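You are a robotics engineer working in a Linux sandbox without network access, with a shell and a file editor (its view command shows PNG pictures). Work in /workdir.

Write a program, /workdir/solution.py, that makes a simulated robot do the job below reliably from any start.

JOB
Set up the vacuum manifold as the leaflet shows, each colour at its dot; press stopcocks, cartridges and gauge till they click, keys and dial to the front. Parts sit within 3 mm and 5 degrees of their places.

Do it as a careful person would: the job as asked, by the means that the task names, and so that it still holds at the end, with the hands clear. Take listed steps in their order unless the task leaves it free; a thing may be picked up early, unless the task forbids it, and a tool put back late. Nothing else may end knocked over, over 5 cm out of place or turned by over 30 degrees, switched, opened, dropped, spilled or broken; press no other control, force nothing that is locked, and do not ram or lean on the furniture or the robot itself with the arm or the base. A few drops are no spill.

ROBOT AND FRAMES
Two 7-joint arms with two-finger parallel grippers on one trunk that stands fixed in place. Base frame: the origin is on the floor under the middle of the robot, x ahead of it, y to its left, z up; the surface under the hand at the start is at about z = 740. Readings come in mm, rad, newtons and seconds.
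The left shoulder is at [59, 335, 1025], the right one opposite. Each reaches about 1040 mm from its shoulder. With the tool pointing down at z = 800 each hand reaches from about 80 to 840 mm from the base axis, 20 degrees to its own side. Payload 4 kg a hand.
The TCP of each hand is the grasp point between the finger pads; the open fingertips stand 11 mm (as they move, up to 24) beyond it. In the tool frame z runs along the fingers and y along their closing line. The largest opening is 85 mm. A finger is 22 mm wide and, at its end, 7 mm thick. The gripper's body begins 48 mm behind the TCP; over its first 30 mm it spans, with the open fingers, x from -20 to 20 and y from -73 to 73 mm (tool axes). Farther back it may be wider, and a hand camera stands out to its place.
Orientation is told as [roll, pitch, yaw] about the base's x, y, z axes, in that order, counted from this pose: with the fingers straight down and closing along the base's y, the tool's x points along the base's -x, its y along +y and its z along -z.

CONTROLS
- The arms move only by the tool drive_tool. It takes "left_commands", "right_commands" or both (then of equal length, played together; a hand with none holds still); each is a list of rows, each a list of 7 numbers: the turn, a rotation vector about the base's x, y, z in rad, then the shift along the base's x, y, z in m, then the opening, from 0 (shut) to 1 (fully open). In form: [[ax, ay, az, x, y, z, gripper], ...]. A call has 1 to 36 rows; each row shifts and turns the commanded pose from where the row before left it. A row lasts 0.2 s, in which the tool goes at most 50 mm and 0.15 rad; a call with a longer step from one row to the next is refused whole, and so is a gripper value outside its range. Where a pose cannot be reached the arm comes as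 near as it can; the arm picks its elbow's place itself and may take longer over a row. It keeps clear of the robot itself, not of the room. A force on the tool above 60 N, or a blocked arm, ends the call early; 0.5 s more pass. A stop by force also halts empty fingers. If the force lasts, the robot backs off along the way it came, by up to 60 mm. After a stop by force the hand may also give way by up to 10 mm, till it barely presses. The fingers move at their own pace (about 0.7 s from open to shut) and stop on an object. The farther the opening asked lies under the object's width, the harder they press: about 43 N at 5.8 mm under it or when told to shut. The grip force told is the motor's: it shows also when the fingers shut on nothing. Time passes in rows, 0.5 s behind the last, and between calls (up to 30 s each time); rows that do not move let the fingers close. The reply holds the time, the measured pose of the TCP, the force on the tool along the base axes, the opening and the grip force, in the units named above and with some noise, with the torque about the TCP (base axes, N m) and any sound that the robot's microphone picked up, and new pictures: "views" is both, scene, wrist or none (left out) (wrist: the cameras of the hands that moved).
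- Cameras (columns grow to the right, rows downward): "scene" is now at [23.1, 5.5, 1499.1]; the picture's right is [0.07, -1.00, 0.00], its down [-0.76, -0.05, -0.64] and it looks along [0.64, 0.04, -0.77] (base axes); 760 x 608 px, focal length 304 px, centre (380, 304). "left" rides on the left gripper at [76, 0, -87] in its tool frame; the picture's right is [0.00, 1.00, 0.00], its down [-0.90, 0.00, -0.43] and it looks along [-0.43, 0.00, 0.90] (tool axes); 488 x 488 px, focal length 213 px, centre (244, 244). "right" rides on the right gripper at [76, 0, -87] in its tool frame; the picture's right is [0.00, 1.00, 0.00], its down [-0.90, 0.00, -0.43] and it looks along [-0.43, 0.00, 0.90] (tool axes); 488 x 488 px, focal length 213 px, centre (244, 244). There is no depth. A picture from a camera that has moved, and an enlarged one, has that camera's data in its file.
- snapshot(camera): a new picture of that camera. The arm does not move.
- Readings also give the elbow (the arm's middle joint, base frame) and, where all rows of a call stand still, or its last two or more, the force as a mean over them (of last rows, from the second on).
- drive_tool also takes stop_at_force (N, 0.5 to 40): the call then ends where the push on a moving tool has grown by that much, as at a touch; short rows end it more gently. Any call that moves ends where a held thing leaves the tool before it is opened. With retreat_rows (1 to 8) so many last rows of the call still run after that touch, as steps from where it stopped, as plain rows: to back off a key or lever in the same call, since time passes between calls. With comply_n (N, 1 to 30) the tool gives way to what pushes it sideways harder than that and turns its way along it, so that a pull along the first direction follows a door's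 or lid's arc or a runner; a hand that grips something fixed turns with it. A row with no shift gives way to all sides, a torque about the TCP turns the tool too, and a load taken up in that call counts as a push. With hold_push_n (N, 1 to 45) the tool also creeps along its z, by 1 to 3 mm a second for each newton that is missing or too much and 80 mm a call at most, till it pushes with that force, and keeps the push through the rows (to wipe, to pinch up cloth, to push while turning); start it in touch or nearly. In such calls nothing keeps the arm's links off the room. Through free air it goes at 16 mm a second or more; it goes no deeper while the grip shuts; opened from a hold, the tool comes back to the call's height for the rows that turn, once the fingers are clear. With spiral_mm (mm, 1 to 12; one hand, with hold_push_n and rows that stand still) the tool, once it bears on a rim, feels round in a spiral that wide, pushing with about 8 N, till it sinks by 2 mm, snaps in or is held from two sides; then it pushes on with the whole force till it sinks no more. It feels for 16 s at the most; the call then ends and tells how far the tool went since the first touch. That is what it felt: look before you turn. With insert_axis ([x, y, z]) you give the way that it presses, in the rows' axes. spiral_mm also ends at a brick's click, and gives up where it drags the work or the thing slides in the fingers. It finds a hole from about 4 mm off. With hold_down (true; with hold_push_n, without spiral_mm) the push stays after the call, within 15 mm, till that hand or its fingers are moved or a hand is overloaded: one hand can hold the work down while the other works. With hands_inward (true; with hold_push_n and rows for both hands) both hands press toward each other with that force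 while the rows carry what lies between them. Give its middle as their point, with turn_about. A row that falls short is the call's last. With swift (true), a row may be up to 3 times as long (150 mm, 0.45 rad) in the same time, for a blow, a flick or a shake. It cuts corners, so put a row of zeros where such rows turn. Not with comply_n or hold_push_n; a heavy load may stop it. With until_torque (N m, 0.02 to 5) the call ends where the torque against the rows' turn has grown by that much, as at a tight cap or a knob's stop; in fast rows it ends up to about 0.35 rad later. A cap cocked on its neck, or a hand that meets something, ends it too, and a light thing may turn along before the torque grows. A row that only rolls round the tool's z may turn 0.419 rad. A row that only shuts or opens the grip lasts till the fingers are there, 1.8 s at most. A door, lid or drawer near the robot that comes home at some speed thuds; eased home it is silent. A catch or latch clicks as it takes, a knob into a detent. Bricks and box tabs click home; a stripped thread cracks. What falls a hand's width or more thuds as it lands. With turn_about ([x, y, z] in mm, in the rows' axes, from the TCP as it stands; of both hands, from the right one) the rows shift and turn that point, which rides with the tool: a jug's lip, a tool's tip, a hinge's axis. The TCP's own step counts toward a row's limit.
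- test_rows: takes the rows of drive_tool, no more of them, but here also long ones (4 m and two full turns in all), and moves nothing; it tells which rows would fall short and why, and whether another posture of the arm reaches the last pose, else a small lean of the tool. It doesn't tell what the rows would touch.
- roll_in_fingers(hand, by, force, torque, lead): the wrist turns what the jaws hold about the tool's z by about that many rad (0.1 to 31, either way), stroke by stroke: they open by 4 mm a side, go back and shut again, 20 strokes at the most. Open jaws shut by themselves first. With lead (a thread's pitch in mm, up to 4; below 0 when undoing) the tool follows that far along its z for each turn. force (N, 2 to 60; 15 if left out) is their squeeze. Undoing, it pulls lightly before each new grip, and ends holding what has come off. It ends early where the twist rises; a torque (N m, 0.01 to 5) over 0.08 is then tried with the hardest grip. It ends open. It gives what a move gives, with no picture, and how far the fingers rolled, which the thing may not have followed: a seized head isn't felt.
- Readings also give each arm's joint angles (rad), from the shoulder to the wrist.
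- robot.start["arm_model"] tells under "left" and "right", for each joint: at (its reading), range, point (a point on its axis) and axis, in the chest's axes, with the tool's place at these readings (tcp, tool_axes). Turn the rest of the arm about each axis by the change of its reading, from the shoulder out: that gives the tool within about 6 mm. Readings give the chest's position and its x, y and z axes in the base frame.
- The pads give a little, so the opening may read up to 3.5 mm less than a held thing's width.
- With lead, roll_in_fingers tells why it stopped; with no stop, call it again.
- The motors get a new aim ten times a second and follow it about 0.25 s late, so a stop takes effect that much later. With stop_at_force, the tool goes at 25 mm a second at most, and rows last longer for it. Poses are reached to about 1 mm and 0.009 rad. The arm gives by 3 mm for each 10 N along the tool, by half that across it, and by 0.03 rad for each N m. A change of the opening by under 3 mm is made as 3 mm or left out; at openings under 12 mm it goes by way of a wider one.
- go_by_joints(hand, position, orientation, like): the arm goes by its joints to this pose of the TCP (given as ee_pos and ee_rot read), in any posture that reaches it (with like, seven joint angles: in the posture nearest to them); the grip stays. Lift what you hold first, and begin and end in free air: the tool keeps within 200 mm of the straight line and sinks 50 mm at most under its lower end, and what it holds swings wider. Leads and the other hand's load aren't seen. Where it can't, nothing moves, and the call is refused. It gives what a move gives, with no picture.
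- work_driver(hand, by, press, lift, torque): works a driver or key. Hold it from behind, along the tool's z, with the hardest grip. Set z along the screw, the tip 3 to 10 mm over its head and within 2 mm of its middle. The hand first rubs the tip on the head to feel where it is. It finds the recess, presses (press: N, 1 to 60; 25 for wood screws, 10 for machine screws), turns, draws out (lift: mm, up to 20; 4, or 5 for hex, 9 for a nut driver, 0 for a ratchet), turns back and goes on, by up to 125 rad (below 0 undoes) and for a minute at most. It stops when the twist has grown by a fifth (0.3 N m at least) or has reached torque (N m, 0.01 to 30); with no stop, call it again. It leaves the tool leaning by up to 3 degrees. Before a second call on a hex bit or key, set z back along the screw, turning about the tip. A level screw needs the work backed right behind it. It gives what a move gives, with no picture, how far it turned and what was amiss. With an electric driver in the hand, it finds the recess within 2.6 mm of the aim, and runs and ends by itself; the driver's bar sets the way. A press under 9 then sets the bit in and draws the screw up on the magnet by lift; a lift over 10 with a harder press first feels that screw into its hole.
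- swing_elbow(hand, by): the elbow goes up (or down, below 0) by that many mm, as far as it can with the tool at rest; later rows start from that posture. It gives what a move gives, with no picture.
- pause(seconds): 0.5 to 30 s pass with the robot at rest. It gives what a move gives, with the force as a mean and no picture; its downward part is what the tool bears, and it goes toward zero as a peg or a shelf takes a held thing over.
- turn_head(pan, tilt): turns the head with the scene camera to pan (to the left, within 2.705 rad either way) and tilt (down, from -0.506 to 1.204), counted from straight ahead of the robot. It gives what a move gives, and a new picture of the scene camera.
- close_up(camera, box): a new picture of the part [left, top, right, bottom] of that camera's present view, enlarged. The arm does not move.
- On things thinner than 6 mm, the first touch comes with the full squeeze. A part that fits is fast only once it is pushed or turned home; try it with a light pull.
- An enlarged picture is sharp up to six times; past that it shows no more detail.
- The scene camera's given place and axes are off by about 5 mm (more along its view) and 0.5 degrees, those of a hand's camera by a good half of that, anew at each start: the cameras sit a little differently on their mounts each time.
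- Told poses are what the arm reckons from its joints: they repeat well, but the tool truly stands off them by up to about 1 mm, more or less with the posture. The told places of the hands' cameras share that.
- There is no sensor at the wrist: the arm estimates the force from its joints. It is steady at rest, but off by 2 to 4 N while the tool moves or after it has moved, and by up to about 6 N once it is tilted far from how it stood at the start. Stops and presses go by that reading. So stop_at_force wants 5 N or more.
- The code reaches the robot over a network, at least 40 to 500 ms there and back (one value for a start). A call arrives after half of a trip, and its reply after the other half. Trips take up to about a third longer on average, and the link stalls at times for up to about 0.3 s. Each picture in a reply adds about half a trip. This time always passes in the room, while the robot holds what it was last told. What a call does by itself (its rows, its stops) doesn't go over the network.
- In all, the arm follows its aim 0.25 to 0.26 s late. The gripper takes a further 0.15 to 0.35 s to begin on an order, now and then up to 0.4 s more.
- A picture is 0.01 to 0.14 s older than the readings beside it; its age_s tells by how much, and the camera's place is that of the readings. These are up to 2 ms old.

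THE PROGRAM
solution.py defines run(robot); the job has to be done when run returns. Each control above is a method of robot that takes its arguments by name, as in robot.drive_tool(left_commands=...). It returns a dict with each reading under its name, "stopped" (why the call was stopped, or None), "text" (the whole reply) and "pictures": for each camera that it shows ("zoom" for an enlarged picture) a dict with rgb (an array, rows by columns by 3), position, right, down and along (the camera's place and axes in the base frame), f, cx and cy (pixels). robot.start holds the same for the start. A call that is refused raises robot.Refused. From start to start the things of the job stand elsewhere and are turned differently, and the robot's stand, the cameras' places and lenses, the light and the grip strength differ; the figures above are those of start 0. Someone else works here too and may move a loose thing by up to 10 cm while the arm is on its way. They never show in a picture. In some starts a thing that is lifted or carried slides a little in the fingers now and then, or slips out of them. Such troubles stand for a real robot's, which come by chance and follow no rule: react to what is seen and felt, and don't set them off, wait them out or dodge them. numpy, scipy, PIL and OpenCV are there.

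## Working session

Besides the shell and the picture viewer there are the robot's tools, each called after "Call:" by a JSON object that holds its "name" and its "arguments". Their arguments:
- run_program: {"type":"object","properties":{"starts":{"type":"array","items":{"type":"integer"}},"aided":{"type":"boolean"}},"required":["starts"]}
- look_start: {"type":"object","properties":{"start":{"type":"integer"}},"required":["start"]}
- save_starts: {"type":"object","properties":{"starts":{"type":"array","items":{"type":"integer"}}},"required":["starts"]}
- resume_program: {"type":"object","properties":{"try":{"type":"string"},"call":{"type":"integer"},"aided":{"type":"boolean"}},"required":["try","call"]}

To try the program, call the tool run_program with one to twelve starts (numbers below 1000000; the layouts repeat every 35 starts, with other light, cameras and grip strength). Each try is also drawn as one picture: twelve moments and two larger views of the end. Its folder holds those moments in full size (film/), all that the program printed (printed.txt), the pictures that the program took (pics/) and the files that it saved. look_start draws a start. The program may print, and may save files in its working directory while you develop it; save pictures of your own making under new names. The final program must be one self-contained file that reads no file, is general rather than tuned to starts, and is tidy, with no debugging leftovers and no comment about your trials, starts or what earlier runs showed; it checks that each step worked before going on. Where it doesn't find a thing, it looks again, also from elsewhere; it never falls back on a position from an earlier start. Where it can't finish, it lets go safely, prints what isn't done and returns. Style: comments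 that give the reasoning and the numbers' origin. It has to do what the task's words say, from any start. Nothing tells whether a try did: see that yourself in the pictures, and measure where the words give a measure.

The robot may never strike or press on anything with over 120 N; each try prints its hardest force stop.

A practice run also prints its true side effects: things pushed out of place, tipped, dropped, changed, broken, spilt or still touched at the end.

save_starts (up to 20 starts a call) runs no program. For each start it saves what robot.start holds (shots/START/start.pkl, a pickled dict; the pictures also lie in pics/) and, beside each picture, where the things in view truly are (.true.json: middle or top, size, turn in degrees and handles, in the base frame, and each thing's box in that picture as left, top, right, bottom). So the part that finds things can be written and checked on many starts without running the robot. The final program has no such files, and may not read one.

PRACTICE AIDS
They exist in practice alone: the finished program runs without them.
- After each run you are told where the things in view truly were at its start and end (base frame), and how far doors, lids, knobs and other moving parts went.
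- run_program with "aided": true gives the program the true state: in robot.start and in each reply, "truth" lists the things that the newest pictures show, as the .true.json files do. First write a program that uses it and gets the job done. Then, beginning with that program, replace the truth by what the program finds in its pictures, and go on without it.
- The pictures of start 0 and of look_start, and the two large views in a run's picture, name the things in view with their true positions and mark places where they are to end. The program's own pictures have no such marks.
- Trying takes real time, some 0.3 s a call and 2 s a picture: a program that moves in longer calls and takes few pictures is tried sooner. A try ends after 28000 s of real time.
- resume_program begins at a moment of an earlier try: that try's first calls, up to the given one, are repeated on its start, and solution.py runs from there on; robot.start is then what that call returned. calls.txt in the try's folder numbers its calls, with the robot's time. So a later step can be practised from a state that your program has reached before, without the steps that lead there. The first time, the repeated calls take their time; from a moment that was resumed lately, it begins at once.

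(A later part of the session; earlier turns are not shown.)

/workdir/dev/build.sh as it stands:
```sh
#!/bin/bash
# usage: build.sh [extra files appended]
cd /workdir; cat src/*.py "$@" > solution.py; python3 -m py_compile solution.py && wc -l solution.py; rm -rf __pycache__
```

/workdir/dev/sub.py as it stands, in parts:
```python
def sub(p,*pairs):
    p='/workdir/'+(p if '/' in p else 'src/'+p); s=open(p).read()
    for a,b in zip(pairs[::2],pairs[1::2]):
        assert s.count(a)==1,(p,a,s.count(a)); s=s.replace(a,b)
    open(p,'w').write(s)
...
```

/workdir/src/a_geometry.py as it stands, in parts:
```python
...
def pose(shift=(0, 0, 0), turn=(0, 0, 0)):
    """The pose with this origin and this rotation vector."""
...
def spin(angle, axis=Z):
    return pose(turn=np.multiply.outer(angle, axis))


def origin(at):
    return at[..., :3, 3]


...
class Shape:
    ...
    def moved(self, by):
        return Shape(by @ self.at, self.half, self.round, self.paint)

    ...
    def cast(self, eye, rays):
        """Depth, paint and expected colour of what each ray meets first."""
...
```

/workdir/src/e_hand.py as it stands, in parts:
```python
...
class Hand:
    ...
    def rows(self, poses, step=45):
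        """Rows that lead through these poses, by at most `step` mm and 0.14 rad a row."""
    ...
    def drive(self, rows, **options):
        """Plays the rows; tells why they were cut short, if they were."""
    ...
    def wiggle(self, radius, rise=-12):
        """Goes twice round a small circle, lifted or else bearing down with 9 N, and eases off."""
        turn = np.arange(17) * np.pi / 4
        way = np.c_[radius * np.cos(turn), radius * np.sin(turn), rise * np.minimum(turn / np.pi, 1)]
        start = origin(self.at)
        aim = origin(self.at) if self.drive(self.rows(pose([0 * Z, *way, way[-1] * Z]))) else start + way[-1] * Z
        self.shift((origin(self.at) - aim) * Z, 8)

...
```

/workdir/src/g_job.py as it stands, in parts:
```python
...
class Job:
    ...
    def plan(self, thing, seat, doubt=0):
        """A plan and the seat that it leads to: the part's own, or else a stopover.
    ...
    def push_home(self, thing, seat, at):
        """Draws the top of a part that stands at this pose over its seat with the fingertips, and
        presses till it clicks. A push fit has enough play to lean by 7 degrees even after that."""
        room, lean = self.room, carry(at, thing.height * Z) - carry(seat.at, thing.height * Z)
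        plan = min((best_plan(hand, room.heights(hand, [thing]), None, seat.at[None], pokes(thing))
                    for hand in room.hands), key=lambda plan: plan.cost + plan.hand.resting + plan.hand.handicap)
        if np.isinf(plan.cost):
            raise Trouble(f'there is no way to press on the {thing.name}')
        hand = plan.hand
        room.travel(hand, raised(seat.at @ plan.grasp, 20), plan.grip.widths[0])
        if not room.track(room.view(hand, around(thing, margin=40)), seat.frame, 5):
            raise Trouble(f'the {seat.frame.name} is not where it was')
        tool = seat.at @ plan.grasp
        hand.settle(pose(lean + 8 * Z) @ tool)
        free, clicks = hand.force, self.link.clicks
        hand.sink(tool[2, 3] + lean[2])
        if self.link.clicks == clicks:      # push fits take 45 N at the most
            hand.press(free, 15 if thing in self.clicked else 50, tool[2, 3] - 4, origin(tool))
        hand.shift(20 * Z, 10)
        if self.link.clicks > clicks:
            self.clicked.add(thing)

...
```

```bash
cd /workdir && cat src/f_room.py
```

```text
# ---------------------------------------------------------------------- room

# A thing counts as found from this colour score and this share of its edges on. Right matches
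# come to about twice as much; wrong ones fail at least one of the two.
SURE_SCORE, SURE_EDGES = 0.2, 0.45


def around(*things, margin=15):
    """Points that frame these things with some room to spare."""
    return np.vstack([thing.middle + (thing.size / 2 + margin) * np.vstack([np.eye(3), -np.eye(3)])
                      for thing in things])


class Room:
    """Knows where everything is, keeps that up to date, and moves the hands through it."""

    def __init__(self, link):
        self.link = link
        self.hands = [Hand(link, side) for side in ('left', 'right')]
        self.camera, self.table = Camera(shift=6, turn=0.5), WORK_AREA
        self.troubles = []      # with the part now being put in
        self.base, self.plate = Thing('base', base_shape()), Thing('plate', plate_shape())
        self.chamber, self.gauge = Thing('chamber', chamber_shape()), Thing('gauge', gauge_shape())
        self.leaflet = Thing('leaflet', leaflet_shape())
        self.racks = [Thing('rack', rack_shape(length)) for length in SLOTS]
        self.vials, self.stopcocks, self.cartridges = (
            [Thing(kind, shape(colour), colour) for colour in COLOURS] for kind, shape in (
                ('vial', vial_shape), ('stopcock', stopcock_shape), ('cartridge', cartridge_shape)))
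        # In the order in which they are looked for: what is found can't be taken for the rest.
        self.things = [self.base, self.plate, self.leaflet, *self.racks, self.gauge,
                       *self.stopcocks, *self.cartridges, self.chamber, *self.vials]

    # ---- the model

    def solids(self, without=()):
        return union(t.placed for t in self.things if t.known and t not in without)

    def stack(self, thing):
        """The thing with all that stands in it."""
        return [thing] + [t for t in self.things if t.found and t.host and t.host.rests_on(thing)]

    def move(self, thing, to):
        change = to @ inv(thing.at)
        for member in self.stack(thing):
            member.at = change @ member.at

    def whole(self, thing):
        """A stand-in that has the shape of the thing's whole stack."""
        shape = union(t.shape.moved(inv(thing.at) @ t.at) for t in self.stack(thing))
        return thing.copy(shape)

    def holder(self, thing):
        return next((hand for hand in self.hands if hand.load is thing), None)

    def heights(self, hand=None, without=()):
        """What stands on the table; for a hand that includes the other one at rest."""
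        solids = self.solids([hand and hand.load, *without])
        if hand:
            other = self.hands[hand is self.hands[0]]
            solids += other.shape.moved(other.rest)
        return Heights(solids, self.leaflet, self.table)

    def whim(self, count):
        """Random costs, so that what keeps going wrong is tried in another way each time."""
        repeats = len(self.troubles) - len(set(self.troubles))
        return np.random.default_rng(repeats).random(count) * min(2 * repeats, 8)

    # ---- moving

    def clear_height(self, hand, heights, tools, *openings):
        """How far the hand with its load has to rise from these poses to pass over everything."""
        points = np.vstack(hand_skin(round(hand.width), *openings))
        if hand.load:
            points = np.vstack([points, carry(hand.hold, hand.load.shape.skin(6))])
        return heights.lift(carry(tools, points), 15) + 15

    def travel(self, hand, goal, opening=None):
        """Goes straight up, across at a clear height and straight down. A load is kept as low as
        that allows, so that it doesn't fall far if it slips."""
        other = self.hands[hand is self.hands[0]]
        if goal is not hand.rest and not other.resting:
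            self.travel(other, other.rest)
        if hand.flipped:
            hand.unwind()
        way = between(hand.shoulder, hand.at, goal)
        opening = hand.opening if opening is None else opening
        lift = self.clear_height(hand, self.heights(hand), way, opening or round(hand.width))
        need = way[:, 2, 3] + lift
        if need.max() > 1150:
            hand.fail('has no way to go')
        if hand.load:
            need = np.maximum(maximum_filter1d(need, 3), min(way[[0, -1], 2, 3]))
            way[:, 2, 3] = np.minimum(np.maximum.accumulate(need), np.maximum.accumulate(need[::-1])[::-1])
        else:
            way[:, 2, 3] = np.maximum(way[:, 2, 3], np.max(need[lift > 0], initial=0))
        # The arm rounds corners off, so it waits a row at each.
        step = 30 if hand.load else 45
        rows = hand.rows([hand.at, way[0], way[0]], step)
        hand.opening = opening
        stopped = hand.cross(rows + hand.rows([*way, way[-1], goal], step), self.table[0, 1])
        if stopped or norm(origin(hand.at) - origin(goal)) > 10:
            hand.fail(f'did not get there ({stopped})')

    def park(self):
        for hand in self.hands:
            if not hand.resting:
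                self.travel(hand, hand.rest)

    # ---- looking

    def view(self, hand, points=None):
        picture = hand.picture(points)
        return View(picture, hand.camera, hand.shape.moved(hand.at)).balance(self.solids())

    def overview(self):
        """The table as the head sees it, enlarged four times, put together from six tiles."""
        self.park()
        tiles = [[self.link('close_up', camera='scene', box=[u, v, u + 190, v + 152])['pictures']['zoom']
                  for u in (95, 285, 475)] for v in (170, 322)]
        picture = dict(tiles[0][0], rgb=np.vstack([np.hstack([t['rgb'] for t in row]) for row in tiles]))
        blind = union(hand.shape.moved(hand.at) for hand in self.hands)
        view = View(picture, self.camera, blind).balance(self.solids())
        self.table = table_area(view)
        return view

    def viewpoint(self, hand, thing, attitudes):
        """(cost, tool pose) for a good look at a thing: near, in the clear part of the picture,
        and from about 40 degrees off the vertical, since a vial's band shows only from the side."""
        middle, reach = thing.middle, 140 + 0.4 * thing.size
        spots = np.vstack([grid(middle + height * Z, 150, 50) for height in (60, 100, 140, 180)])
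        tools = (pose(spots)[:, None] @ attitudes).reshape(-1, 4, 4)
        eyes = tools @ hand.eye
        sight = middle - origin(eyes)
        right, down, along = (dot(sight, eyes[:, :3, i]) for i in range(3))
        slant = np.arccos(-unit(sight)[:, 2])
        along = np.maximum(along, 1)
        cost = (strain(hand.shoulder, tools) + ((norm(sight) - reach) / 50) ** 2
                + ((slant - rad(38)) / rad(8 if thing.kind == 'vial' else 14)) ** 2
                + (right / along / 0.4) ** 2 + ((down / along + 0.2) / 0.25) ** 2 + self.whim(len(tools)))
        if thing.kind == 'stopcock':        # the key's direction shows best from the front or back
            cost += 10 * (unit(sight) @ thing.at[:3, 0]) ** 2
        heights, skin = self.heights(hand), thing.placed.skin(thing.size / 8)
        others = self.solids([hand.load, *self.stack(thing)])
        load = hand.load.shape.moved(hand.hold) if hand.load else union([])
        best = np.inf, None
        for i in np.argsort(cost)[:80]:
            if cost[i] >= best[0]:
                break
            if (self.clear_height(hand, heights, tools[i], hand.FULL_WIDTH) <= 0
                    and not heights.crowding(tools[i], (hand.FULL_WIDTH,)) > 1):
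                rays = skin - origin(eyes[i])
                screens = others + load.moved(tools[i])
                hidden = screens.cast(origin(eyes[i]), unit(rays))[0] < norm(rays) - 3
                best = min(best, (cost[i] + 8 * hidden.mean(), tools[i]), key=lambda b: b[0])
        return best

    def look_at(self, thing, hand=None, twists=(-60, 0, 60)):
        """Takes a hand to where it sees the thing well; gives that hand."""
        options = []
        for hand in [hand] if hand else self.hands:
            outward = spin(np.arctan2(*(thing.middle - hand.shoulder)[1::-1]))
            attitudes = np.array([outward @ spin(rad(lean), Y) @ spin(rad(180 + twist)) @ DOWN
                                  for lean in (15, 0, -15, -30, -45) for twist in twists])
            options.append((*self.viewpoint(hand, thing, attitudes), hand))
        _, tool, hand = min(options, key=lambda o: o[0] + 2 * o[2].resting + o[2].handicap)
        if tool is None:
            raise Trouble(f'there is no view of the {thing.name}')
        self.travel(hand, tool)
        return hand

    def trial(self, view, thing, motions, reach):
        """(share of edges found, pose) of a fit that starts up to `reach` mm off."""
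        # A rack's shadow looks much like the rack, so what stands in it is measured with it.
        copy, own = (self.whole(thing), self.stack(thing)) if thing in self.racks else (thing.copy(), [thing])
        span = int(np.clip(reach * view.scale(thing.middle), 4, 30))
        shares = fit([view], {copy: motions}, self.solids(own), (span, span, max(span // 2, 4), 4, 3))
        return shares[copy], copy.at

    def at_height(self, view, thing, reach, slides=(6 * X, 6 * Y), turns=(rad(5) * Z,)):
        """A trial of something whose height is known. Seen from the side, the last millimetre of
        that height would pass for a slide or a swing, so there it is left open during the fit."""
        slant = np.arccos(-unit(thing.middle - origin(view.at))[2])
        play = min(0.3 * np.tan(slant) ** 2, 2) * Z
        share, at = self.trial(view, thing, freedom(thing.at, [*slides, play], turns), reach)
        return share, raised(at, thing.at[2, 3] - at[2, 3])

    def in_seat(self, view, thing, fast):
        """A trial of a part that has been put in. Unless it is `fast`, a push fit may stand up to
        6 mm proud; it may also lean, which takes a tall one's top out of one fit's reach."""
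        leans = [(0, 0, 0)] + [rad(6) * way for way in spin(circle(6))[:, :3, 0] if thing.kind in PUSH_FITS]
        home, trials = thing.at, []
        for proud, lean in itertools.product((0,) if fast else (0, PUSH_FITS[thing.kind] + 1), leans):
            thing.at = home @ pose(proud * Z, lean)
            loose = freedom(thing.at, [0.5 * X, 0.5 * Y, 3 * Z], rad([2 * X, 2 * Y, 5 * Z]))
            trials.append(self.trial(view, thing, loose, reach=4))
        thing.at, best = home, max(share for share, _ in trials)
        return next(trial for trial in trials if trial[0] > best - 0.08)    # ties go to the plainer start

    def measure(self, view, thing, reach, least=SURE_EDGES):
        """Moves the thing to where it fits the view; tells whether it does."""
        share, at = self.at_height(view, thing, reach)
        if share > least:
            self.move(thing, at)
        return share > least

    def spot(self, view, thing, stances, places, step, least=(SURE_SCORE, SURE_EDGES)):
        """Searches by colours, then fits the edges; tells whether the thing was found."""
        before, labels = thing.at, view.unexplained(self.solids(self.stack(thing)))
        score, at = search(view, labels, self.whole(thing), stances, places, step)
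        if score < least[0]:
            return False
        self.move(thing, at)
        found, thing.found = thing.found, True
        if self.measure(view, thing, 2 + thing.size / 30, least[1]):
            return True
        self.move(thing, before)
        thing.found = found
        return False

    def track(self, view, thing, radius):
        """Looks for a thing within this distance of where it was: by its edges alone, which
        also works where it shows only in part, and unless that fits well, by its colours too."""
        share, at = self.at_height(view, thing, min(radius, 3 + thing.size / 60))
        least = 0.33 if thing in self.racks else SURE_EDGES     # a rack's shadow takes one side's edges
        if share < 0.8 and self.spot(view, thing, [attitude(thing.at)], grid(origin(thing.at), radius, 2),
                                     2, least=(0.1, max(share, least))):
            return True
        if share > least:
            self.move(thing, at)
        return share > least

    def find_key(self, view, stopcock, at, within):
        """This pose of a stopcock, turned by up to `within` to where its key shows. The body fits
        whichever way the small key points, so each turn is rated by the area, in square mm, in
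        which the key would explain the picture better than what is behind it."""
        eye, middle, key = origin(view.at), carry(at, 17 * Z), stopcock.shape[-2:]
        q = view.pixel(middle) + grid(0 * Z, 21, 0.4)[:, :2] * view.scale(middle)
        q = np.rint(q[view.inside(q)]).astype(int)
        if not len(q):
            return at
        rays, label = view.rays(q), view.labels[q[:, 1], q[:, 0]]
        others = self.solids([stopcock]) + view.blind + stopcock.shape[:-2].moved(at)
        depth, paint, _ = view.within(others, q.min(0), q.max(0)).cast(eye, rays)
        worth = 0.4 ** 2 * (EVIDENCE[PAINT[stopcock.colour], label] - EVIDENCE[paint, label]) / 2
        turns = np.arange(-within, within + 0.01, rad(2))
        areas = np.array([worth[key.moved(at @ spin(turn)).cast(eye, rays)[0] < depth].sum() for turn in turns])
        if areas.max() < 1.5:       # it is hidden, so it gets the least turn that would hide it
            return at @ spin(turns[(areas - 20 * abs(turns)).argmax()])
        # The peak is flat, so its middle is taken.
        peak = turns[areas.argmax()]
        aside = wrapped(turns - peak)
        weights = np.maximum(areas - 0.7 * areas.max(), 0) * (abs(aside) < rad(15))
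        return at @ spin(peak + np.average(aside, weights=weights))

    def review(self, view):
        """Marks as lost whatever this view shows to be gone from its place. A sheen can wash
        out a thing's colours, so its edges have to be gone as well."""
        for thing in self.things:
            if thing.found and not thing.host and not self.holder(thing) and view.shows(thing):
                labels = view.unexplained(self.solids(self.stack(thing)))
                score, _ = matches(view, labels, self.whole(thing), [attitude(thing.at)],
                                   grid(origin(thing.at), 6, 1.5))[0]
                thing.found = score > -0.2 or self.at_height(view, thing, reach=4)[0] > 0.6

    def find(self, view, thing, least=(SURE_SCORE, SURE_EDGES)):
        """Looks all over the table for a thing that stands on it."""
        step = 3 if thing.small else 6
        places = grid(np.append(self.table.mean(0), TABLE_Z), 800, step)
        stances = spin(np.zeros(1) if thing.kind in ROUND else circle(60))
        if thing is self.leaflet:       # it only has to be kept clear of, so its colours will do
            places, stances, least = places + 200 * X, spin(rad(np.arange(-120, -59, 3))), (least[0], -1)
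        places = places[(in_area(places, self.table) | (thing is self.leaflet))
                        & view.inside(view.pixel(places))]
        if thing is not self.leaflet and self.leaflet.found:
            places = places[self.heights().lift(places[:, None], 2) < 1]
        return len(places) > 0 and self.spot(view, thing, stances, places, step, least)

    def resting_places(self, centre, radius, step, without=()):
        """Spots on the table and on what stands on it, short of the leaflet."""
        heights, places = self.heights(without=without), grid(centre, radius, step)
        places[:, 2] = heights.ground(places)
        return places[(heights.lift(places[:, None], 2) < 1) & (places[:, 2] < TABLE_Z + 110)
                      & in_area(places, self.table)]

    def find_fallen(self, view, thing):
        """Looks for a part that may lie or stand any way round, and on anything."""
        places = self.resting_places(thing.middle, 700, 5)
        places = places[view.inside(view.pixel(places))]
        if not len(places):
            return
        thing.host = None
        stances = np.vstack([thing.stances(tilt_, 5) for tilt_ in rad([0, 90, 180] if thing.small else [0])])
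        score, at = search(view, view.unexplained(self.solids()), thing, stances, places, 5)
        if score < SURE_SCORE:
            return
        # It is measured from close by; right fits have 0.7 of their edges, wrong ones up to 0.6.
        mark = Thing('mark', rod(thing.size / 2, both(7), 'any'), at=pose(carry(at, thing.height / 2 * Z)))
        best = SURE_EDGES
        for twists in ((-60, 0, 60), (-100, 100)):
            if best < 0.7:
                close = self.view(self.look_at(mark, twists=twists), around(mark, margin=30))
                for share, at in self.guesses(close, thing, origin(mark.at)):
                    if share > best:
                        best, thing.at, thing.found = share, at, True

    def guesses(self, view, thing, spot):
        """Yields (share of edges found, pose) for a part near this spot, one for each tilt."""
        others, places = self.solids([thing]), self.resting_places(spot, 30, 3, [thing])
        labels, heights = view.unexplained(others), self.heights(without=[thing])
        part = Thing(thing.kind, thing.shape, thing.colour)
        for tilt_ in rad([0, 60, 90, 120, 180] if thing.small else [0]):
            score, part.at = search(view, labels, part, part.stances(tilt_, 3), places, 3)
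            if score < SURE_SCORE:
                continue
            for spans in ((24, 18, 14), (14, 10, 6), (6, 4, 3)):
                if part.kind == 'stopcock' and spans[0] < 10:
                    part.at = self.find_key(view, thing, part.at, np.pi)
                loose = freedom(part.at, 4 * np.eye(3), rad(10) * np.eye(3), about=part.middle)
                share = fit([view], {part: loose}, others, spans)[part]
            upright = tilt(part.at) < rad(8)
            if upright:
                part.at = pose(carry(part.at, 10 * Z) - 10 * Z) @ spin(heading(part.at))
            # One view tells the distance to 3 mm or so. The part is moved along the line of sight
            # till it touches what is under it; what is beside it doesn't count.
            skin, sight = part.placed.skin(2), part.middle - origin(view.at)
            under = heights.ground(skin + 4.5 * np.array([X, -X, Y, -Y])[:, None]).min(0)
            gap = min((skin[:, 2] - under).min() + part.depths(upright), key=abs)
            yield share, pose(-gap * (abs(gap) < 8) * sight / sight[2]) @ part.at

    def find_rack(self, view, rack, parts):
        """Finds a rack as it is stocked, and which part is in which slot. It takes three of
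        them to make sure of a rack."""
        def slot(x, part):
            return pose((x, 0, RACK_TOP - ENTRY[part.kind]))

        holes = SLOTS[round(rack.size)]
        if not rack.found:
            # The long rack is told from the short one, and end from end, by its gauge.
            bare = rack.copy(rack.shape + union(t.shape.moved(slot(holes[-1], t))
                                                for t in parts if t is self.gauge))
            if not self.find(view, bare, least=(SURE_SCORE, 0)):
                return
            rack.at = bare.at
        labels = view.unexplained(self.solids([rack, *parts]))
        for part in parts:
            part.host = rack
        best = [[matches(view, labels, part, [attitude(rack.at)],
                         grid(origin(rack.at @ slot(x, part)), 15, 1.5), 1)[0] for x in holes]
                for part in parts]
        scores = np.array([[score for score, _ in row] for row in best])
        pairs = [(i, k) for i, k in zip(*linear_sum_assignment(-scores)) if scores[i, k] > SURE_SCORE]
        if len(pairs) < 3:
            return
        offsets = [origin(best[i][k][1]) - origin(rack.at @ slot(holes[k], parts[i])) for i, k in pairs]
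        rack.found = True
        self.move(rack, pose(np.median(offsets, 0)) @ rack.at)
        for i, k in pairs:
            parts[i].home = Seat(rack, slot(holes[k], parts[i]), turns=24)
            parts[i].at, parts[i].found = parts[i].home.at, True
        self.measure(view, rack, reach=5)

    def take_stock(self, view):
        """Looks in this view for all that is not known."""
        stock = dict(zip(self.racks, ([self.gauge, *self.stopcocks], self.cartridges)))
        for thing in self.things:
            if any(part.home is None for part in stock.get(thing, ())):
                self.find_rack(view, thing, stock[thing])
            elif not thing.found:
                if thing.kind not in PUSH_FITS and not (thing.seen and thing.small):
                    self.find(view, thing)
                if thing.seen and not thing.found and thing.kind in ENTRY:
                    self.find_fallen(view, thing)

    def missing(self, wanted=None):
        return [thing for thing in wanted or self.things if not thing.found]

    def survey(self, wanted=None):
        """Looks for all that is not known: with the head, then from the hands till the wanted
        things are found. Gives the head's view."""
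        overview = self.overview()
        self.review(overview)
        self.take_stock(overview)
        last = [thing.middle[:2] for thing in self.missing(wanted) if thing.seen]
        sweep = self.table[0] + [(250, 1000), (520, 1000), (520, 690), (250, 690), (250, 380), (520, 380)]
        for x, y in (*last, *sweep):
            if self.missing(wanted):
                # Aiming 40 mm over the table keeps the fingers above anything that is not yet known.
                area = Thing('area', rod(130, (0, 1), 'any'), at=pose((x, y, TABLE_Z + 40)))
                with carrying_on():
                    self.take_stock(self.view(self.look_at(area)))
        if self.missing(wanted):
            raise Trouble('not found: ' + ', '.join(thing.name for thing in self.missing(wanted)))
        return overview

    def calibrate(self):
        """Works out how the three cameras sit. Seen with a hand turned three ways, the base
        seems to wander by that camera's offset; the fit stops that. Tells whether it worked."""
        views = [self.survey([self.base, self.leaflet])]
        for hand, twist in itertools.product(self.hands, (-75, 0, 75)):
            self.look_at(self.base, hand, [twist])
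            views.append(self.view(hand, self.base.placed.corners().reshape(-1, 3)))
        self.park()
        base, rest, leads = self.base.copy(), self.solids([self.base]), []
        for view in views:
            _, base.at = search(view, view.unexplained(rest), base, [attitude(self.base.at)],
                                grid(origin(self.base.at), 30, 2), 2)
            adrift = freedom(base.at, 4 * np.eye(3), rad(0.7) * np.eye(3))
            if fit([view], {base: adrift}, rest, (14, 10, 6, 4))[base] > SURE_EDGES:
                leads.append(edges(view, base, rest, 3))
        base.at, cameras = self.base.at, [self.camera] + [hand.camera for hand in self.hands]
        # What the head saw before it was calibrated is up to 20 mm off.
        for thing in self.things:
            thing.found, thing.at, thing.host, thing.home = False, np.eye(4), None, None
        # The base's edges lie close side by side, so each view keeps to those that it has matched
        # by itself till the cameras nearly agree.
        level = freedom(base.at, [6 * X, 6 * Y], [rad(5) * Z])
        return len(leads) >= len(views) - 1 and fit(
            views, {base: level}, rest, (60, 6, 4, 3), cameras, leads)[base] > SURE_EDGES
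```

```bash
cd /workdir && python3 - <<'EOF'
exec(open('/workdir/dev/sub.py').read())
sub('e_hand.py', """        start = origin(self.at)
        aim = origin(self.at) if self.drive(self.rows(pose([0 * Z, *way, way[-1] * Z]))) else start + way[-1] * Z
""", """        aim = origin(self.at) + way[-1] * Z
        if self.drive(self.rows(pose([0 * Z, *way, way[-1] * Z]))):
            aim = origin(self.at)
""")
sub('f_room.py', """        areas = np.array([worth[key.moved(at @ spin(turn)).cast(eye, rays)[0] < depth].sum() for turn in turns])
""", """        areas = np.array([worth @ (key.moved(at @ spin(turn)).cast(eye, rays)[0] < depth) for turn in turns])
""")
sub('g_job.py', """                    for hand in room.hands), key=lambda plan: plan.cost + plan.hand.resting + plan.hand.handicap)
""", """                    for hand in room.hands),
                   key=lambda plan: plan.cost + plan.hand.resting + plan.hand.handicap)
""")
EOF
awk 'length>110 {print FILENAME":"FNR": "$0}' src/*.py; cat dev/debug.py; cat dev/sum.sh; dev/build.sh
```

```text
# ---- development hooks
import pickle, time, os, traceback
np.set_printoptions(precision=2, suppress=True, linewidth=220)
_log = open('log.txt', 'w', buffering=1)
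_n = [0]
def L(*a): print(*a, file=_log)
_print = print
def print(*a, **k):
    _print(*a, **k)
    if 'file' not in k: _print('>>>', *a, file=_log)
_call = Link.__call__
_truth = []
def _true(t):
    if not _truth: return ''
    things = _truth[0].get('things', _truth[0]) if isinstance(_truth[0], dict) else _truth[0]
    for u in things:
        w = u['name'].split()
        if w[-1] == t.kind and (t.colour is None or w[0] == t.colour):
            e = t.middle - u['centre']
            return f"| err {e.round(1)} yaw {0 if t.kind in ROUND else np.degrees(wrapped(heading(t.at) - rad(u['yaw']))):.0f} tilt {np.degrees(tilt(t.at)):.0f}/{u['tilt']}"
    return ''
def _logged(self, control, **k):
    _n[0] += 1
    r = _call(self, control, **k)
    side = k.get('hand') or ('left' if 'left_commands' in k else 'right' if 'right_commands' in k else None)
    if side:
        rows = np.array(k.get(side + '_commands', [[0] * 7]))
        extra = [l for l in r['text'].split('\n') if l and not l.startswith(('left', 'right', 'chest', 'head', 'clock'))]
        L(_n[0], f"t{r['clock']:.0f}", side[0], control[:5], len(rows), (rows[:, 3:6].sum(0) * 1000).round(1), 'at', (np.array(r[side + '_ee_pos']) + (_room[0].hands[side == 'right'].bias if _room else 0)).round(1).tolist(), 'F', r[side + '_contact_force'], 'w', r[side + '_grip_width'], r[side + '_grip_force'], *( ['q', r[side + '_joint angles']] if len(rows) > 12 else []), *(['ELBOW', r['right_elbow'][1]] if r['right_elbow'][1] < -380 else []), *extra)
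    else: L(_n[0], control, k)
    if 'truth' in r and r.get('pictures'): _truth[:] = [r['truth']]
    return r
Link.__call__ = _logged
_fit = fit
os.makedirs('ov', exist_ok=True)
_k = [0]
def fit(views, loose, others, spans, cameras=(), leads=()):
    before = {t: t.at for t in loose}
    q = _fit(views, loose, others, spans, cameras, leads)
    for t in loose:
        L('   fit', t.name, f'q{q[t]:.2f}', 'd', (origin(t.at) - origin(before[t])).round(1), np.degrees(rotvec(t.at @ inv(before[t]))).round(1), 'at', origin(t.at).round(1), np.degrees(heading(t.at)).round(1), _true(t))
    for c in cameras: L('   mount', origin(c.mount), np.degrees(rotvec(c.mount)))
    if len(views) == 1:
        v = views[0]
        if not hasattr(v, 'canvas'): v.canvas = np.clip(v.rgb[..., ::-1], 0, 255).astype(np.uint8).copy(); v.number = _n[0]
        for t in loose:
            P = carry(t.at, edges(v, t, others, 3).points)
            for p in v.pixel(P): cv2.circle(v.canvas, tuple(np.round(p).astype(int).tolist()), 1, (255, 0, 255) if q[t] > SURE_EDGES else (0, 0, 255), -1)
        cv2.imwrite(f'ov/{v.number:03d}.jpg', v.canvas)
    return q
_vinit, _balance, _rinit = View.__init__, View.balance, Room.__init__
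_room = []
def _ri(self, link): _rinit(self, link); _room.append(self)
def _vi(self, picture, camera, blind): _vinit(self, picture, camera, blind); self.picture = picture
def _bal(self, scene):
    _balance(self, scene)
    self.canvas = np.clip(self.rgb[..., ::-1], 0, 255).astype(np.uint8).copy(); self.number = _n[0]
    cv2.imwrite(f'ov/{self.number:03d}.jpg', self.canvas)
    room = _room[0]
    pickle.dump(dict(picture=dict(self.picture, rgb=cv2.imencode('.jpg', self.picture['rgb'], [cv2.IMWRITE_JPEG_QUALITY, 97, cv2.IMWRITE_JPEG_SAMPLING_FACTOR, cv2.IMWRITE_JPEG_SAMPLING_FACTOR_444])[1]), mount=self.camera.mount, gain=self.camera.gain, blind=self.blind.fields(),
                     things=[(t.at if t.found else None, room.things.index(t.host) if t.host else None) for t in room.things], tools=[h.at for h in room.hands], table=room.table), open(f'ov/{self.number:03d}.pkl', 'wb'))
    return self
View.__init__, View.balance, Room.__init__ = _vi, _bal, _ri
_search = search
def search(view, labels, thing, stances, places, step):
    s, at = _search(view, labels, thing, stances, places, step)
    L('   search', thing.name, len(places), f'{s:.2f}', origin(at).round(1))
    return s, at
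def _wrap(cls, name):
    f = getattr(cls, name)
    def g(self, *a, **k):
        L(f'== {name}', *[x.name if isinstance(x, Thing) else x.side for x in a if isinstance(x, (Thing, Hand))], f'cpu{time.process_time():.0f}')
        r = f(self, *a, **k)
        if name == 'check': L('   check', round(r[0], 2))
        if name == 'plan' and np.isfinite(r[0].cost): L('   plan', r[0].hand.side, f'cost {r[0].cost:.1f} width {r[0].grip.widths} spot {r[0].grip.spot} lean {np.degrees(tilt(r[0].grasp @ DOWN)):.0f}', 'direct' if r[1] is a[1] else f'relay {origin(r[1].at).round()} tilt {np.degrees(tilt(r[1].at)):.0f}')
        return r
    setattr(cls, name, g)
for _c, _names in ((Job, 'install pick plan shove approach feel enter push_home check'), (Hand, 'press wiggle'), (Room, 'survey calibrate find_fallen')):
    for _name in _names.split(): _wrap(_c, _name)
_on_rim = Job.on_rim
def _rim(self, hand, seat, aside=0):
    t = _on_rim(self, hand, seat, aside); L('   rim', origin(t).round(1)); return t
Job.on_rim = _rim
_run = run
def run(robot):
    try: _run(robot)
    except Exception: print(traceback.format_exc())
#!/bin/bash
# the story of a try in short
for d in /workdir/runs/$1*; do echo "--- $d"; grep -v "fit key" $d/log.txt | grep -n -E "^== (install|shove|push_home)|   plan .*(relay|width \(.*, -)|>>>|   check (inf|[1-9])" | cut -c1-${2:-130} | sed 's/ cpu[0-9]*//' | awk '/== install/{h=$0;next}{if(h!=""){print h;h=""};print}' | uniq -f1 -c | cut -c6-; done
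2171 solution.py
```

```bash
cd /workdir && cat src/a_geometry.py src/b_models.py
```

```text
"""Sets up the vacuum manifold: vials, chamber, plate, stopcocks, gauge and cartridges.

Every thing is modelled by boxes and cylinders. The head's camera finds the things by their
colours, and a hand's camera measures each by its edges just before it is taken or something is
put into it. A part's height in the fingers is felt on the rim of its seat, and its click is
listened for. Each part is measured again in its place; whatever goes wrong on the way raises
Trouble, and the part is tried anew from wherever that has left it.
"""
import itertools
from collections import namedtuple
from contextlib import contextmanager
from functools import lru_cache

import cv2
import numpy as np
from scipy.ndimage import maximum_filter1d
from scipy.optimize import linear_sum_assignment
from scipy.spatial.transform import Rotation

# ------------------------------------------------------------------ geometry
# Lengths are in mm; a pose is a 4 x 4 matrix, or a stack of them.

X, Y, Z = np.eye(3)
rad = np.radians


def pose(shift=(0, 0, 0), turn=(0, 0, 0)):
    """The pose with this origin and this rotation vector."""
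    shift, turn = np.broadcast_arrays(np.asarray(shift, float), np.asarray(turn, float))
    out = np.zeros(shift.shape[:-1] + (4, 4))
    rotation = Rotation.from_rotvec(turn.reshape(-1, 3).copy()).as_matrix()
    out[..., :3, :3] = rotation.reshape(shift.shape + (3,))
    out[..., :3, 3] = shift
    out[..., 3, 3] = 1
    return out


def spin(angle, axis=Z):
    return pose(turn=np.multiply.outer(angle, axis))


def origin(at):
    return at[..., :3, 3]


def rotvec(at):
    return Rotation.from_matrix(at[..., :3, :3]).as_rotvec()


def heading(at):
    return np.arctan2(at[..., 1, 0], at[..., 0, 0])


def attitude(at):
    """The pose's rotation alone."""
    return pose(-origin(at)) @ at


def tilt(at):
    return np.arccos(np.clip(at[..., 2, 2], -1, 1))


def carry(at, points):
    return np.asarray(points, float) @ at[..., :3, :3].swapaxes(-1, -2) + (
        origin(at) if at.ndim == 2 else origin(at)[..., None, :])


def raised(at, height):
    return pose(np.multiply.outer(height, Z)) @ at


def norm(v):
    return np.linalg.norm(v, axis=-1)


def unit(v):
    return v / np.maximum(norm(v), 1e-12)[..., None]


def dot(a, b):
    return (a * b).sum(-1)


def wrapped(angle):
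    return (angle + np.pi) % (2 * np.pi) - np.pi


def circle(count):
    return np.arange(count) * 2 * np.pi / count


inv = np.linalg.inv

# Paints as they look on a level surface once the table is balanced to its own value.
PAINTS = {
    'table': (150, 140, 115), 'red': (180, 45, 40), 'yellow': (195, 155, 25),
    'green': (50, 125, 70), 'blue': (45, 80, 150), 'black': (38, 38, 38),
    'white': (205, 203, 195), 'slate': (62, 66, 72), 'grey': (120, 132, 130),
    'glass': (120, 142, 146), 'frost': (135, 138, 128), 'brass': (150, 110, 25),
    'hole': (70, 70, 68), 'hand': (45, 44, 42), 'any': (128, 128, 128)}
PAINT = {name: i for i, name in enumerate(PAINTS)}
RGB = np.array(list(PAINTS.values()), float)


class Shape:
    """A union of boxes and cylinders (along their own z), each with a paint."""

    def __init__(self, at, half, round_, paint):
        self.at, self.half, self.round, self.paint = at, half, round_, paint

    def __add__(self, other):
        return Shape(*(np.concatenate(pair) for pair in zip(self.fields(), other.fields())))

    def __getitem__(self, which):
        return Shape(*(field[which] for field in self.fields()))

    def fields(self):
        return self.at, self.half, self.round, self.paint

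    def moved(self, by):
        return Shape(by @ self.at, self.half, self.round, self.paint)

    def corners(self):
        """For each solid 32 points whose hull it fills."""
        a = np.arange(0.5, 32) * np.pi / 8
        drum = np.c_[np.cos(a), np.sin(a), np.repeat((-1, 1), 16)]
        unit_solids = np.where(self.round[:, None, None], drum, np.sign(drum))
        return carry(self.at, unit_solids * self.half[:, None])

    def distance(self, points):
        """Signed distance of each solid (rows) from each point (columns)."""
        q = abs((points - origin(self.at)[:, None]) @ self.at[:, :3, :3])
        radial = np.hypot(q[self.round, :, 0], q[self.round, :, 1])
        q[self.round, :, 0], q[self.round, :, 1] = radial, -np.inf
        q -= self.half[:, None]
        return norm(np.maximum(q, 0)) + np.minimum(q.max(-1), 0)

    def cast(self, eye, rays):
        """Depth, paint and expected colour of what each ray meets first."""
        axes = self.at[:, :3, :3]
        start = (eye - origin(self.at))[:, None] @ axes
        way = rays @ axes + 1e-12
        a, b = (-self.half[:, None] - start) / way, (self.half[:, None] - start) / way
        enter, leave = np.minimum(a, b), np.maximum(a, b)
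        s, w = start[self.round, :, :2], way[self.round, :, :2]
        middle = -dot(s, w) / dot(w, w)
        chord = middle ** 2 - (dot(s, s) - self.half[self.round, :1] ** 2) / dot(w, w)
        root = np.sqrt(np.maximum(chord, 0))
        enter[self.round, :, :2] = np.where(chord > 0, middle - root, np.inf)[..., None]
        leave[self.round, :, :2] = (middle + root)[..., None]
        depth = enter.max(-1)
        depth[(depth > leave.min(-1)) | (depth < 0)] = np.inf
        glass = self.paint == PAINT['glass']
        opaque = np.where(glass[:, None], np.inf, depth)
        ray, first = np.arange(len(rays)), opaque.argmin(0)
        hit = np.isfinite(opaque[first, ray])
        face = enter[first, ray].argmax(-1)
        # The light comes from above: upright faces are about 30 % darker.
        level = abs(axes[first, 2, face]) * (~self.round[first] | (face == 2))
        colour = np.where(hit[:, None], RGB[self.paint[first]] * (0.7 + 0.3 * level)[:, None],
                          RGB[PAINT['table']])
        # Each pane lets about two thirds of what is behind it through.
        panes = (depth[glass] < opaque[first, ray]).sum(0)
        colour += (1 - 0.67 ** panes)[:, None] * (RGB[PAINT['glass']] - colour)
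        paint = np.where(hit, self.paint[first], np.where(panes, PAINT['glass'], PAINT['table']))
        return np.where(hit, opaque[first, ray], depth.min(0)), paint, colour

    def outline(self, eye, step):
        """Points about `step` apart on all edges and silhouettes, their directions, and the
        radius with which the surface curves away from each."""
        points, ways, curves = [], [], []
        for at, half, round_, _ in zip(*self.fields()):
            lines = []
            if round_:
                count = int(np.clip(2 * np.pi * half[0] / step, 16, 90))
                a = circle(count)
                for z in (1, -1) if half[2] > 0.3 else (1,):
                    points.append(carry(at, np.c_[np.cos(a), np.sin(a), z + 0 * a] * half))
                    ways.append(np.c_[-np.sin(a), np.cos(a), 0 * a] @ at[:3, :3].T)
                    curves += [0] * count
                ex, ey, _ = (eye - origin(at)) @ at[:3, :3]
                wide = np.arccos(min(1, half[0] / max(np.hypot(ex, ey), 1e-9)))
                for a in np.arctan2(ey, ex) + np.array([wide, -wide]):
                    lines.append((np.array([np.cos(a), np.sin(a), 0]), 2))
            else:
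                for axis, a, b in itertools.product(range(3), (1, -1), (1, -1)):
                    lines.append((np.roll([0, a, b], axis), axis))
            for middle, axis in lines:
                count = int(min(2 * half[axis] / step, 60))
                along = np.linspace(-1, 1, 2 * count + 1)[1::2] * max(half[axis] - 1, 0)
                points.append(carry(at, middle * half + np.outer(along, np.eye(3)[axis])))
                ways.append(np.tile(at[:3, axis], (count, 1)))
                curves += [half[0] * round_] * count
        return np.vstack(points), np.vstack(ways), np.array(curves)

    def skin(self, step):
        """Points about `step` apart all over the surface."""
        points = []
        for at, half, round_, _ in zip(*self.fields()):
            ticks = [np.linspace(-1, 1, int(np.ceil(2 * h / step)) + 1) for h in half]
            q = np.stack(np.meshgrid(*ticks), -1).reshape(-1, 3)
            q = q[abs(q).max(1) == 1]
            if round_:
                q[:, :2] = unit(q[:, :2]) * abs(q[:, :2]).max(1, keepdims=True)
            points.append(carry(at, q * half))
        return np.vstack(points)


def box(xs, ys, zs, paint, round_=False):
    span = np.array([xs, ys, zs], float)
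    return Shape(pose(span.mean(1))[None], np.ptp(span, axis=1)[None] / 2,
                 np.array([round_]), np.array([PAINT[paint]]))


def rod(radius, zs, paint, x=0, y=0):
    return box((x - radius, x + radius), (y - radius, y + radius), zs, paint, round_=True)


def disc(radius, z, paint, x=0, y=0):
    return rod(radius, (z - 0.1, z + 0.05), paint, x, y)


def both(half):
    return -half, half


def union(shapes):
    return sum(shapes, box((0, 0), (0, 0), (0, 0), 'any')[:0])


# -------------------------------------------------------------------- things
# All sizes were measured on the parts. Each part has its origin under its middle (or at its
# tip), z up, and its front (dots, key, dial) toward -y.

TABLE_Z = 740
COLOURS = ('red', 'yellow', 'green', 'blue', 'black')     # the leaflet's order, from the left
STATION = {colour: -88.2 + 34 * i for i, colour in enumerate(COLOURS)}
GAUGE_STATION = 90
RACK_TOP = 15.5
# The racks by their lengths: the holes for stopcocks and gauge, and those for cartridges.
SLOTS = {273: [*(-100.2 + 42 * np.arange(5)), 111.8], 242: -84.0 + 42 * np.arange(5)}
# How far a part goes into its seat: the height at which a miss stops it.
ENTRY = {'vial': 18, 'chamber': 7, 'plate': 5, 'stopcock': 7, 'gauge': 8.5, 'cartridge': 7}
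PUSH_FITS = {'stopcock': 1.2, 'gauge': 1.2, 'cartridge': 3.3}   # how proud each stands till it clicks
ROUND = ('vial', 'cartridge')
LEAFLET_LEAN = rad(25)


def base_shape():
    shapes = [box(both(135), both(55), (0, 14), 'slate'),
              box(both(107.5), both(23.5), (14, 21), 'black'),
              box((-104.3, 66), both(15), (21, 39), 'white'),
              box((135, 155), (16, 24), (3, 11), 'any')]
    for colour, x in STATION.items():
        shapes += [disc(9.2, 39, 'hole', x), disc(7.9, 14.3, 'white', x, -42),
                   disc(6, 14.4, colour, x, -42)]
    return union(shapes)


def chamber_shape():
    # The rim shows about three times as strongly as a wall, so it counts as two more panes.
    return union(wall for zs in ((0, 70), (69.8, 70), (69.8, 70)) for side in (1, -1) for wall in (
        box(both(113), (24 * side, 29 * side), zs, 'glass'),
        box((108 * side, 113 * side), both(24), zs, 'glass')))


def plate_shape():
    shapes = [box(both(113), both(29), (5, 17), 'white'), box(both(107), both(23), (0, 5), 'any'),
              rod(8.6, (17, 28), 'brass', GAUGE_STATION), disc(6, 28, 'any', GAUGE_STATION)]
    for colour, x in STATION.items():
        shapes += [rod(6.5, (17, 26), colour, x), disc(4.5, 26, 'any', x),
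                   disc(4.8, 17.2, colour, x, -20.6)]
    return union(shapes)


def vial_shape(colour):
    # The thick round glass scatters what is behind it, so it looks frosted.
    return union([rod(9, (0, 27.9), 'frost'), rod(9.1, (27.9, 45.7), colour), rod(9, (45.7, 52), 'frost')])


def stopcock_shape(colour):
    return union([rod(2.9, (0, 7), 'any'), rod(6.8, (7, 23), 'white'),
                  rod(6.8, (23, 31.9), colour), disc(4.5, 31.9, 'any'),
                  box(both(2), (-16.7, -9.9), (9.3, 24.8), colour),
                  rod(3.3, (6, 9.9), colour).moved(pose(16.5 * Z, np.pi / 2 * X))])


def cartridge_shape(colour):
    return union([rod(2.9, (0, 7), 'any'), rod(7.6, (7, 23.5), 'white'), rod(7.6, (23.5, 36.3), 'frost'),
                  rod(7.8, (36.3, 52.5), colour), rod(7.6, (52.5, 59), 'frost'),
                  rod(10.6, (59, 62), colour), disc(6, 62, 'frost')])


def gauge_shape():
    facing_front = pose((0, 0, 43.6), (np.pi / 2, 0, 0))
    case = rod(22, both(8), 'black') + disc(20, 8, 'white')
    return union([rod(4.8, (0, 8.5), 'any'), rod(8.2, (8.5, 16.5), 'brass'),
                  rod(3.7, (16.5, 22), 'any'), case.moved(facing_front)])


def rack_shape(length):
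    return union([box(both(length / 2), both(24.6), (0, RACK_TOP), 'grey')]
                 + [disc(3.8, RACK_TOP, 'hole', x) for x in SLOTS[length][:5]])


def leaflet_shape():
    # An A3 board that leans back; only its white margin is of one colour.
    margin = [box(both(211), (0, 3), (0, 10), 'white')] + [
        box((202 * side, 211 * side), (0, 3), (10, 120), 'white') for side in (1, -1)]
    print_ = box(both(202), (0, 3), (10, 120), 'any') + box(both(211), (0, 3), (120, 298), 'any')
    return union(margin + [print_]).moved(spin(-LEAFLET_LEAN, X))


def finger_reach(width):
    """How far the fingertips stand beyond the TCP: they swing on 57.5 mm links."""
    return np.sqrt(57.5 ** 2 - (width / 2 - 5.5) ** 2) - 33


def fingers_shape(width):
    tip, gap = finger_reach(width), width / 2
    return union(part for side in (1, -1) for part in (
        box(both(11), (side * gap, side * (gap + 7.5)), (tip - 38, tip), 'hand'),
        box(both(7), (side * (gap + 7.5), side * (gap + 14)), (tip - 45, tip - 6.5), 'hand')))


def wrist_shape(width):
    """The hand behind the fingers: knuckles, links, body, plug, camera, wrist."""
    tip, gap = finger_reach(width), width / 2
    knuckles = [box(both(19.5), (side * gap, side * (gap + 34)), (-60, tip - 40), 'hand')
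                for side in (1, -1)]
    return union(knuckles + [
        box(both(20), both(73), (-90, tip - 62), 'hand'), rod(38, (-130, -78), 'hand'),
        box((-56, -30), both(22), (-128, -79), 'hand'), box((62, 102), both(17), (-122, -92), 'hand'),
        box((0, 100), both(46), (-190, -130), 'hand'), rod(47, (-350, -130), 'hand')])


class Thing:
    """Something in the room. While it is not `found`, `at` is where it was last."""

    def __init__(self, kind, shape, colour=None, at=None):
        self.kind, self.shape, self.colour = kind, shape, colour
        self.name = f'{colour} {kind}' if colour else kind
        self.found, self.at = at is not None, np.eye(4) if at is None else at
        self.host = None        # what it stands in, if it is not loose
        self.home = None        # the rack's slot that it came from

    def copy(self, shape=None):
        """A stand-in to try poses with."""
        other = Thing(self.kind, shape or self.shape, self.colour, self.at)
        other.host = self.host
        return other

    @property
    def known(self):
        return self.found and (self.host is None or self.host.known)

    @property
    def seen(self):
        """Whether it has been found before."""
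        return self.at[2, 3] > 0

    @property
    def small(self):
        return self.size < 100

    @property
    def fallen(self):
        return tilt(self.at) > rad(30)

    @property
    def placed(self):
        return self.shape.moved(self.at)

    @property
    def middle(self):
        corners = self.shape.corners().reshape(-1, 3)
        return carry(self.at, (corners.min(0) + corners.max(0)) / 2)

    @property
    def size(self):
        return np.ptp(self.shape.corners().reshape(-1, 3), axis=0).max()

    @property
    def height(self):
        return self.shape.corners()[..., 2].max()

    @property
    def root(self):
        return self.host.root if self.host else self

    def stances(self, tilt_, step):
        """Ways to come to rest at this tilt, turned so that its ends are 2 `step` mm apart from one
        to the next. The middle is over the origin, and the lowest point level with it or sunk."""
        headings = circle(int(np.pi / 2 * self.size / step))
        rolls = circle(1 if self.kind in ROUND or tilt_ % np.pi == 0 else 4)
        poses = (spin(headings)[:, None] @ spin(tilt_, Y) @ spin(rolls)).reshape(-1, 4, 4)
        corners = carry(poses, self.shape.corners().reshape(-1, 3))
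        poses = pose(-np.c_[(corners.min(1) + corners.max(1))[:, :2] / 2, corners[..., 2].min(1)]) @ poses
        return np.vstack([raised(poses, -depth) for depth in self.depths(tilt_ == 0)])

    def depths(self, upright):
        """How far it may be sunk into what it rests on: a tip stands only in a hole."""
        if not upright or not self.small:
            return [0]
        return [ENTRY[self.kind]] + [0] * (self.kind not in PUSH_FITS)

    def rests_on(self, other):
        return self is other or (self.host is not None and self.host.rests_on(other))


class Seat:
    """A place for a part: a pose in a host's frame, or on the table if there is no host.
    `turns` is the number of equally good ways round."""

    def __init__(self, host, local, turns=1, clicks=False):
        self.host, self.local, self.turns, self.clicks = host, local, turns, clicks

    @property
    def at(self):
        return self.host.at @ self.local if self.host else self.local

    @property
    def frame(self):
        """What the seat is measured by: its host, unless that is small or of glass."""
        return self.host.host if self.host and self.host.kind in ('chamber', 'stopcock') else self.host

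    @property
    def poses(self):
        return self.at @ spin(circle(self.turns))

    def nearest(self, at):
        """The way round that is closest to this pose."""
        return min(self.poses, key=lambda goal: norm(rotvec(inv(goal) @ at)))
```

```bash
cd /workdir && cp -r src /tmp/src_044 && dev/build.sh dev/debug.py && df -h /workdir | tail -1 && du -sh runs
```

```text
2260 solution.py
/dev/vda        252G  4.9G   77G   6% /
3.3G	runs
```

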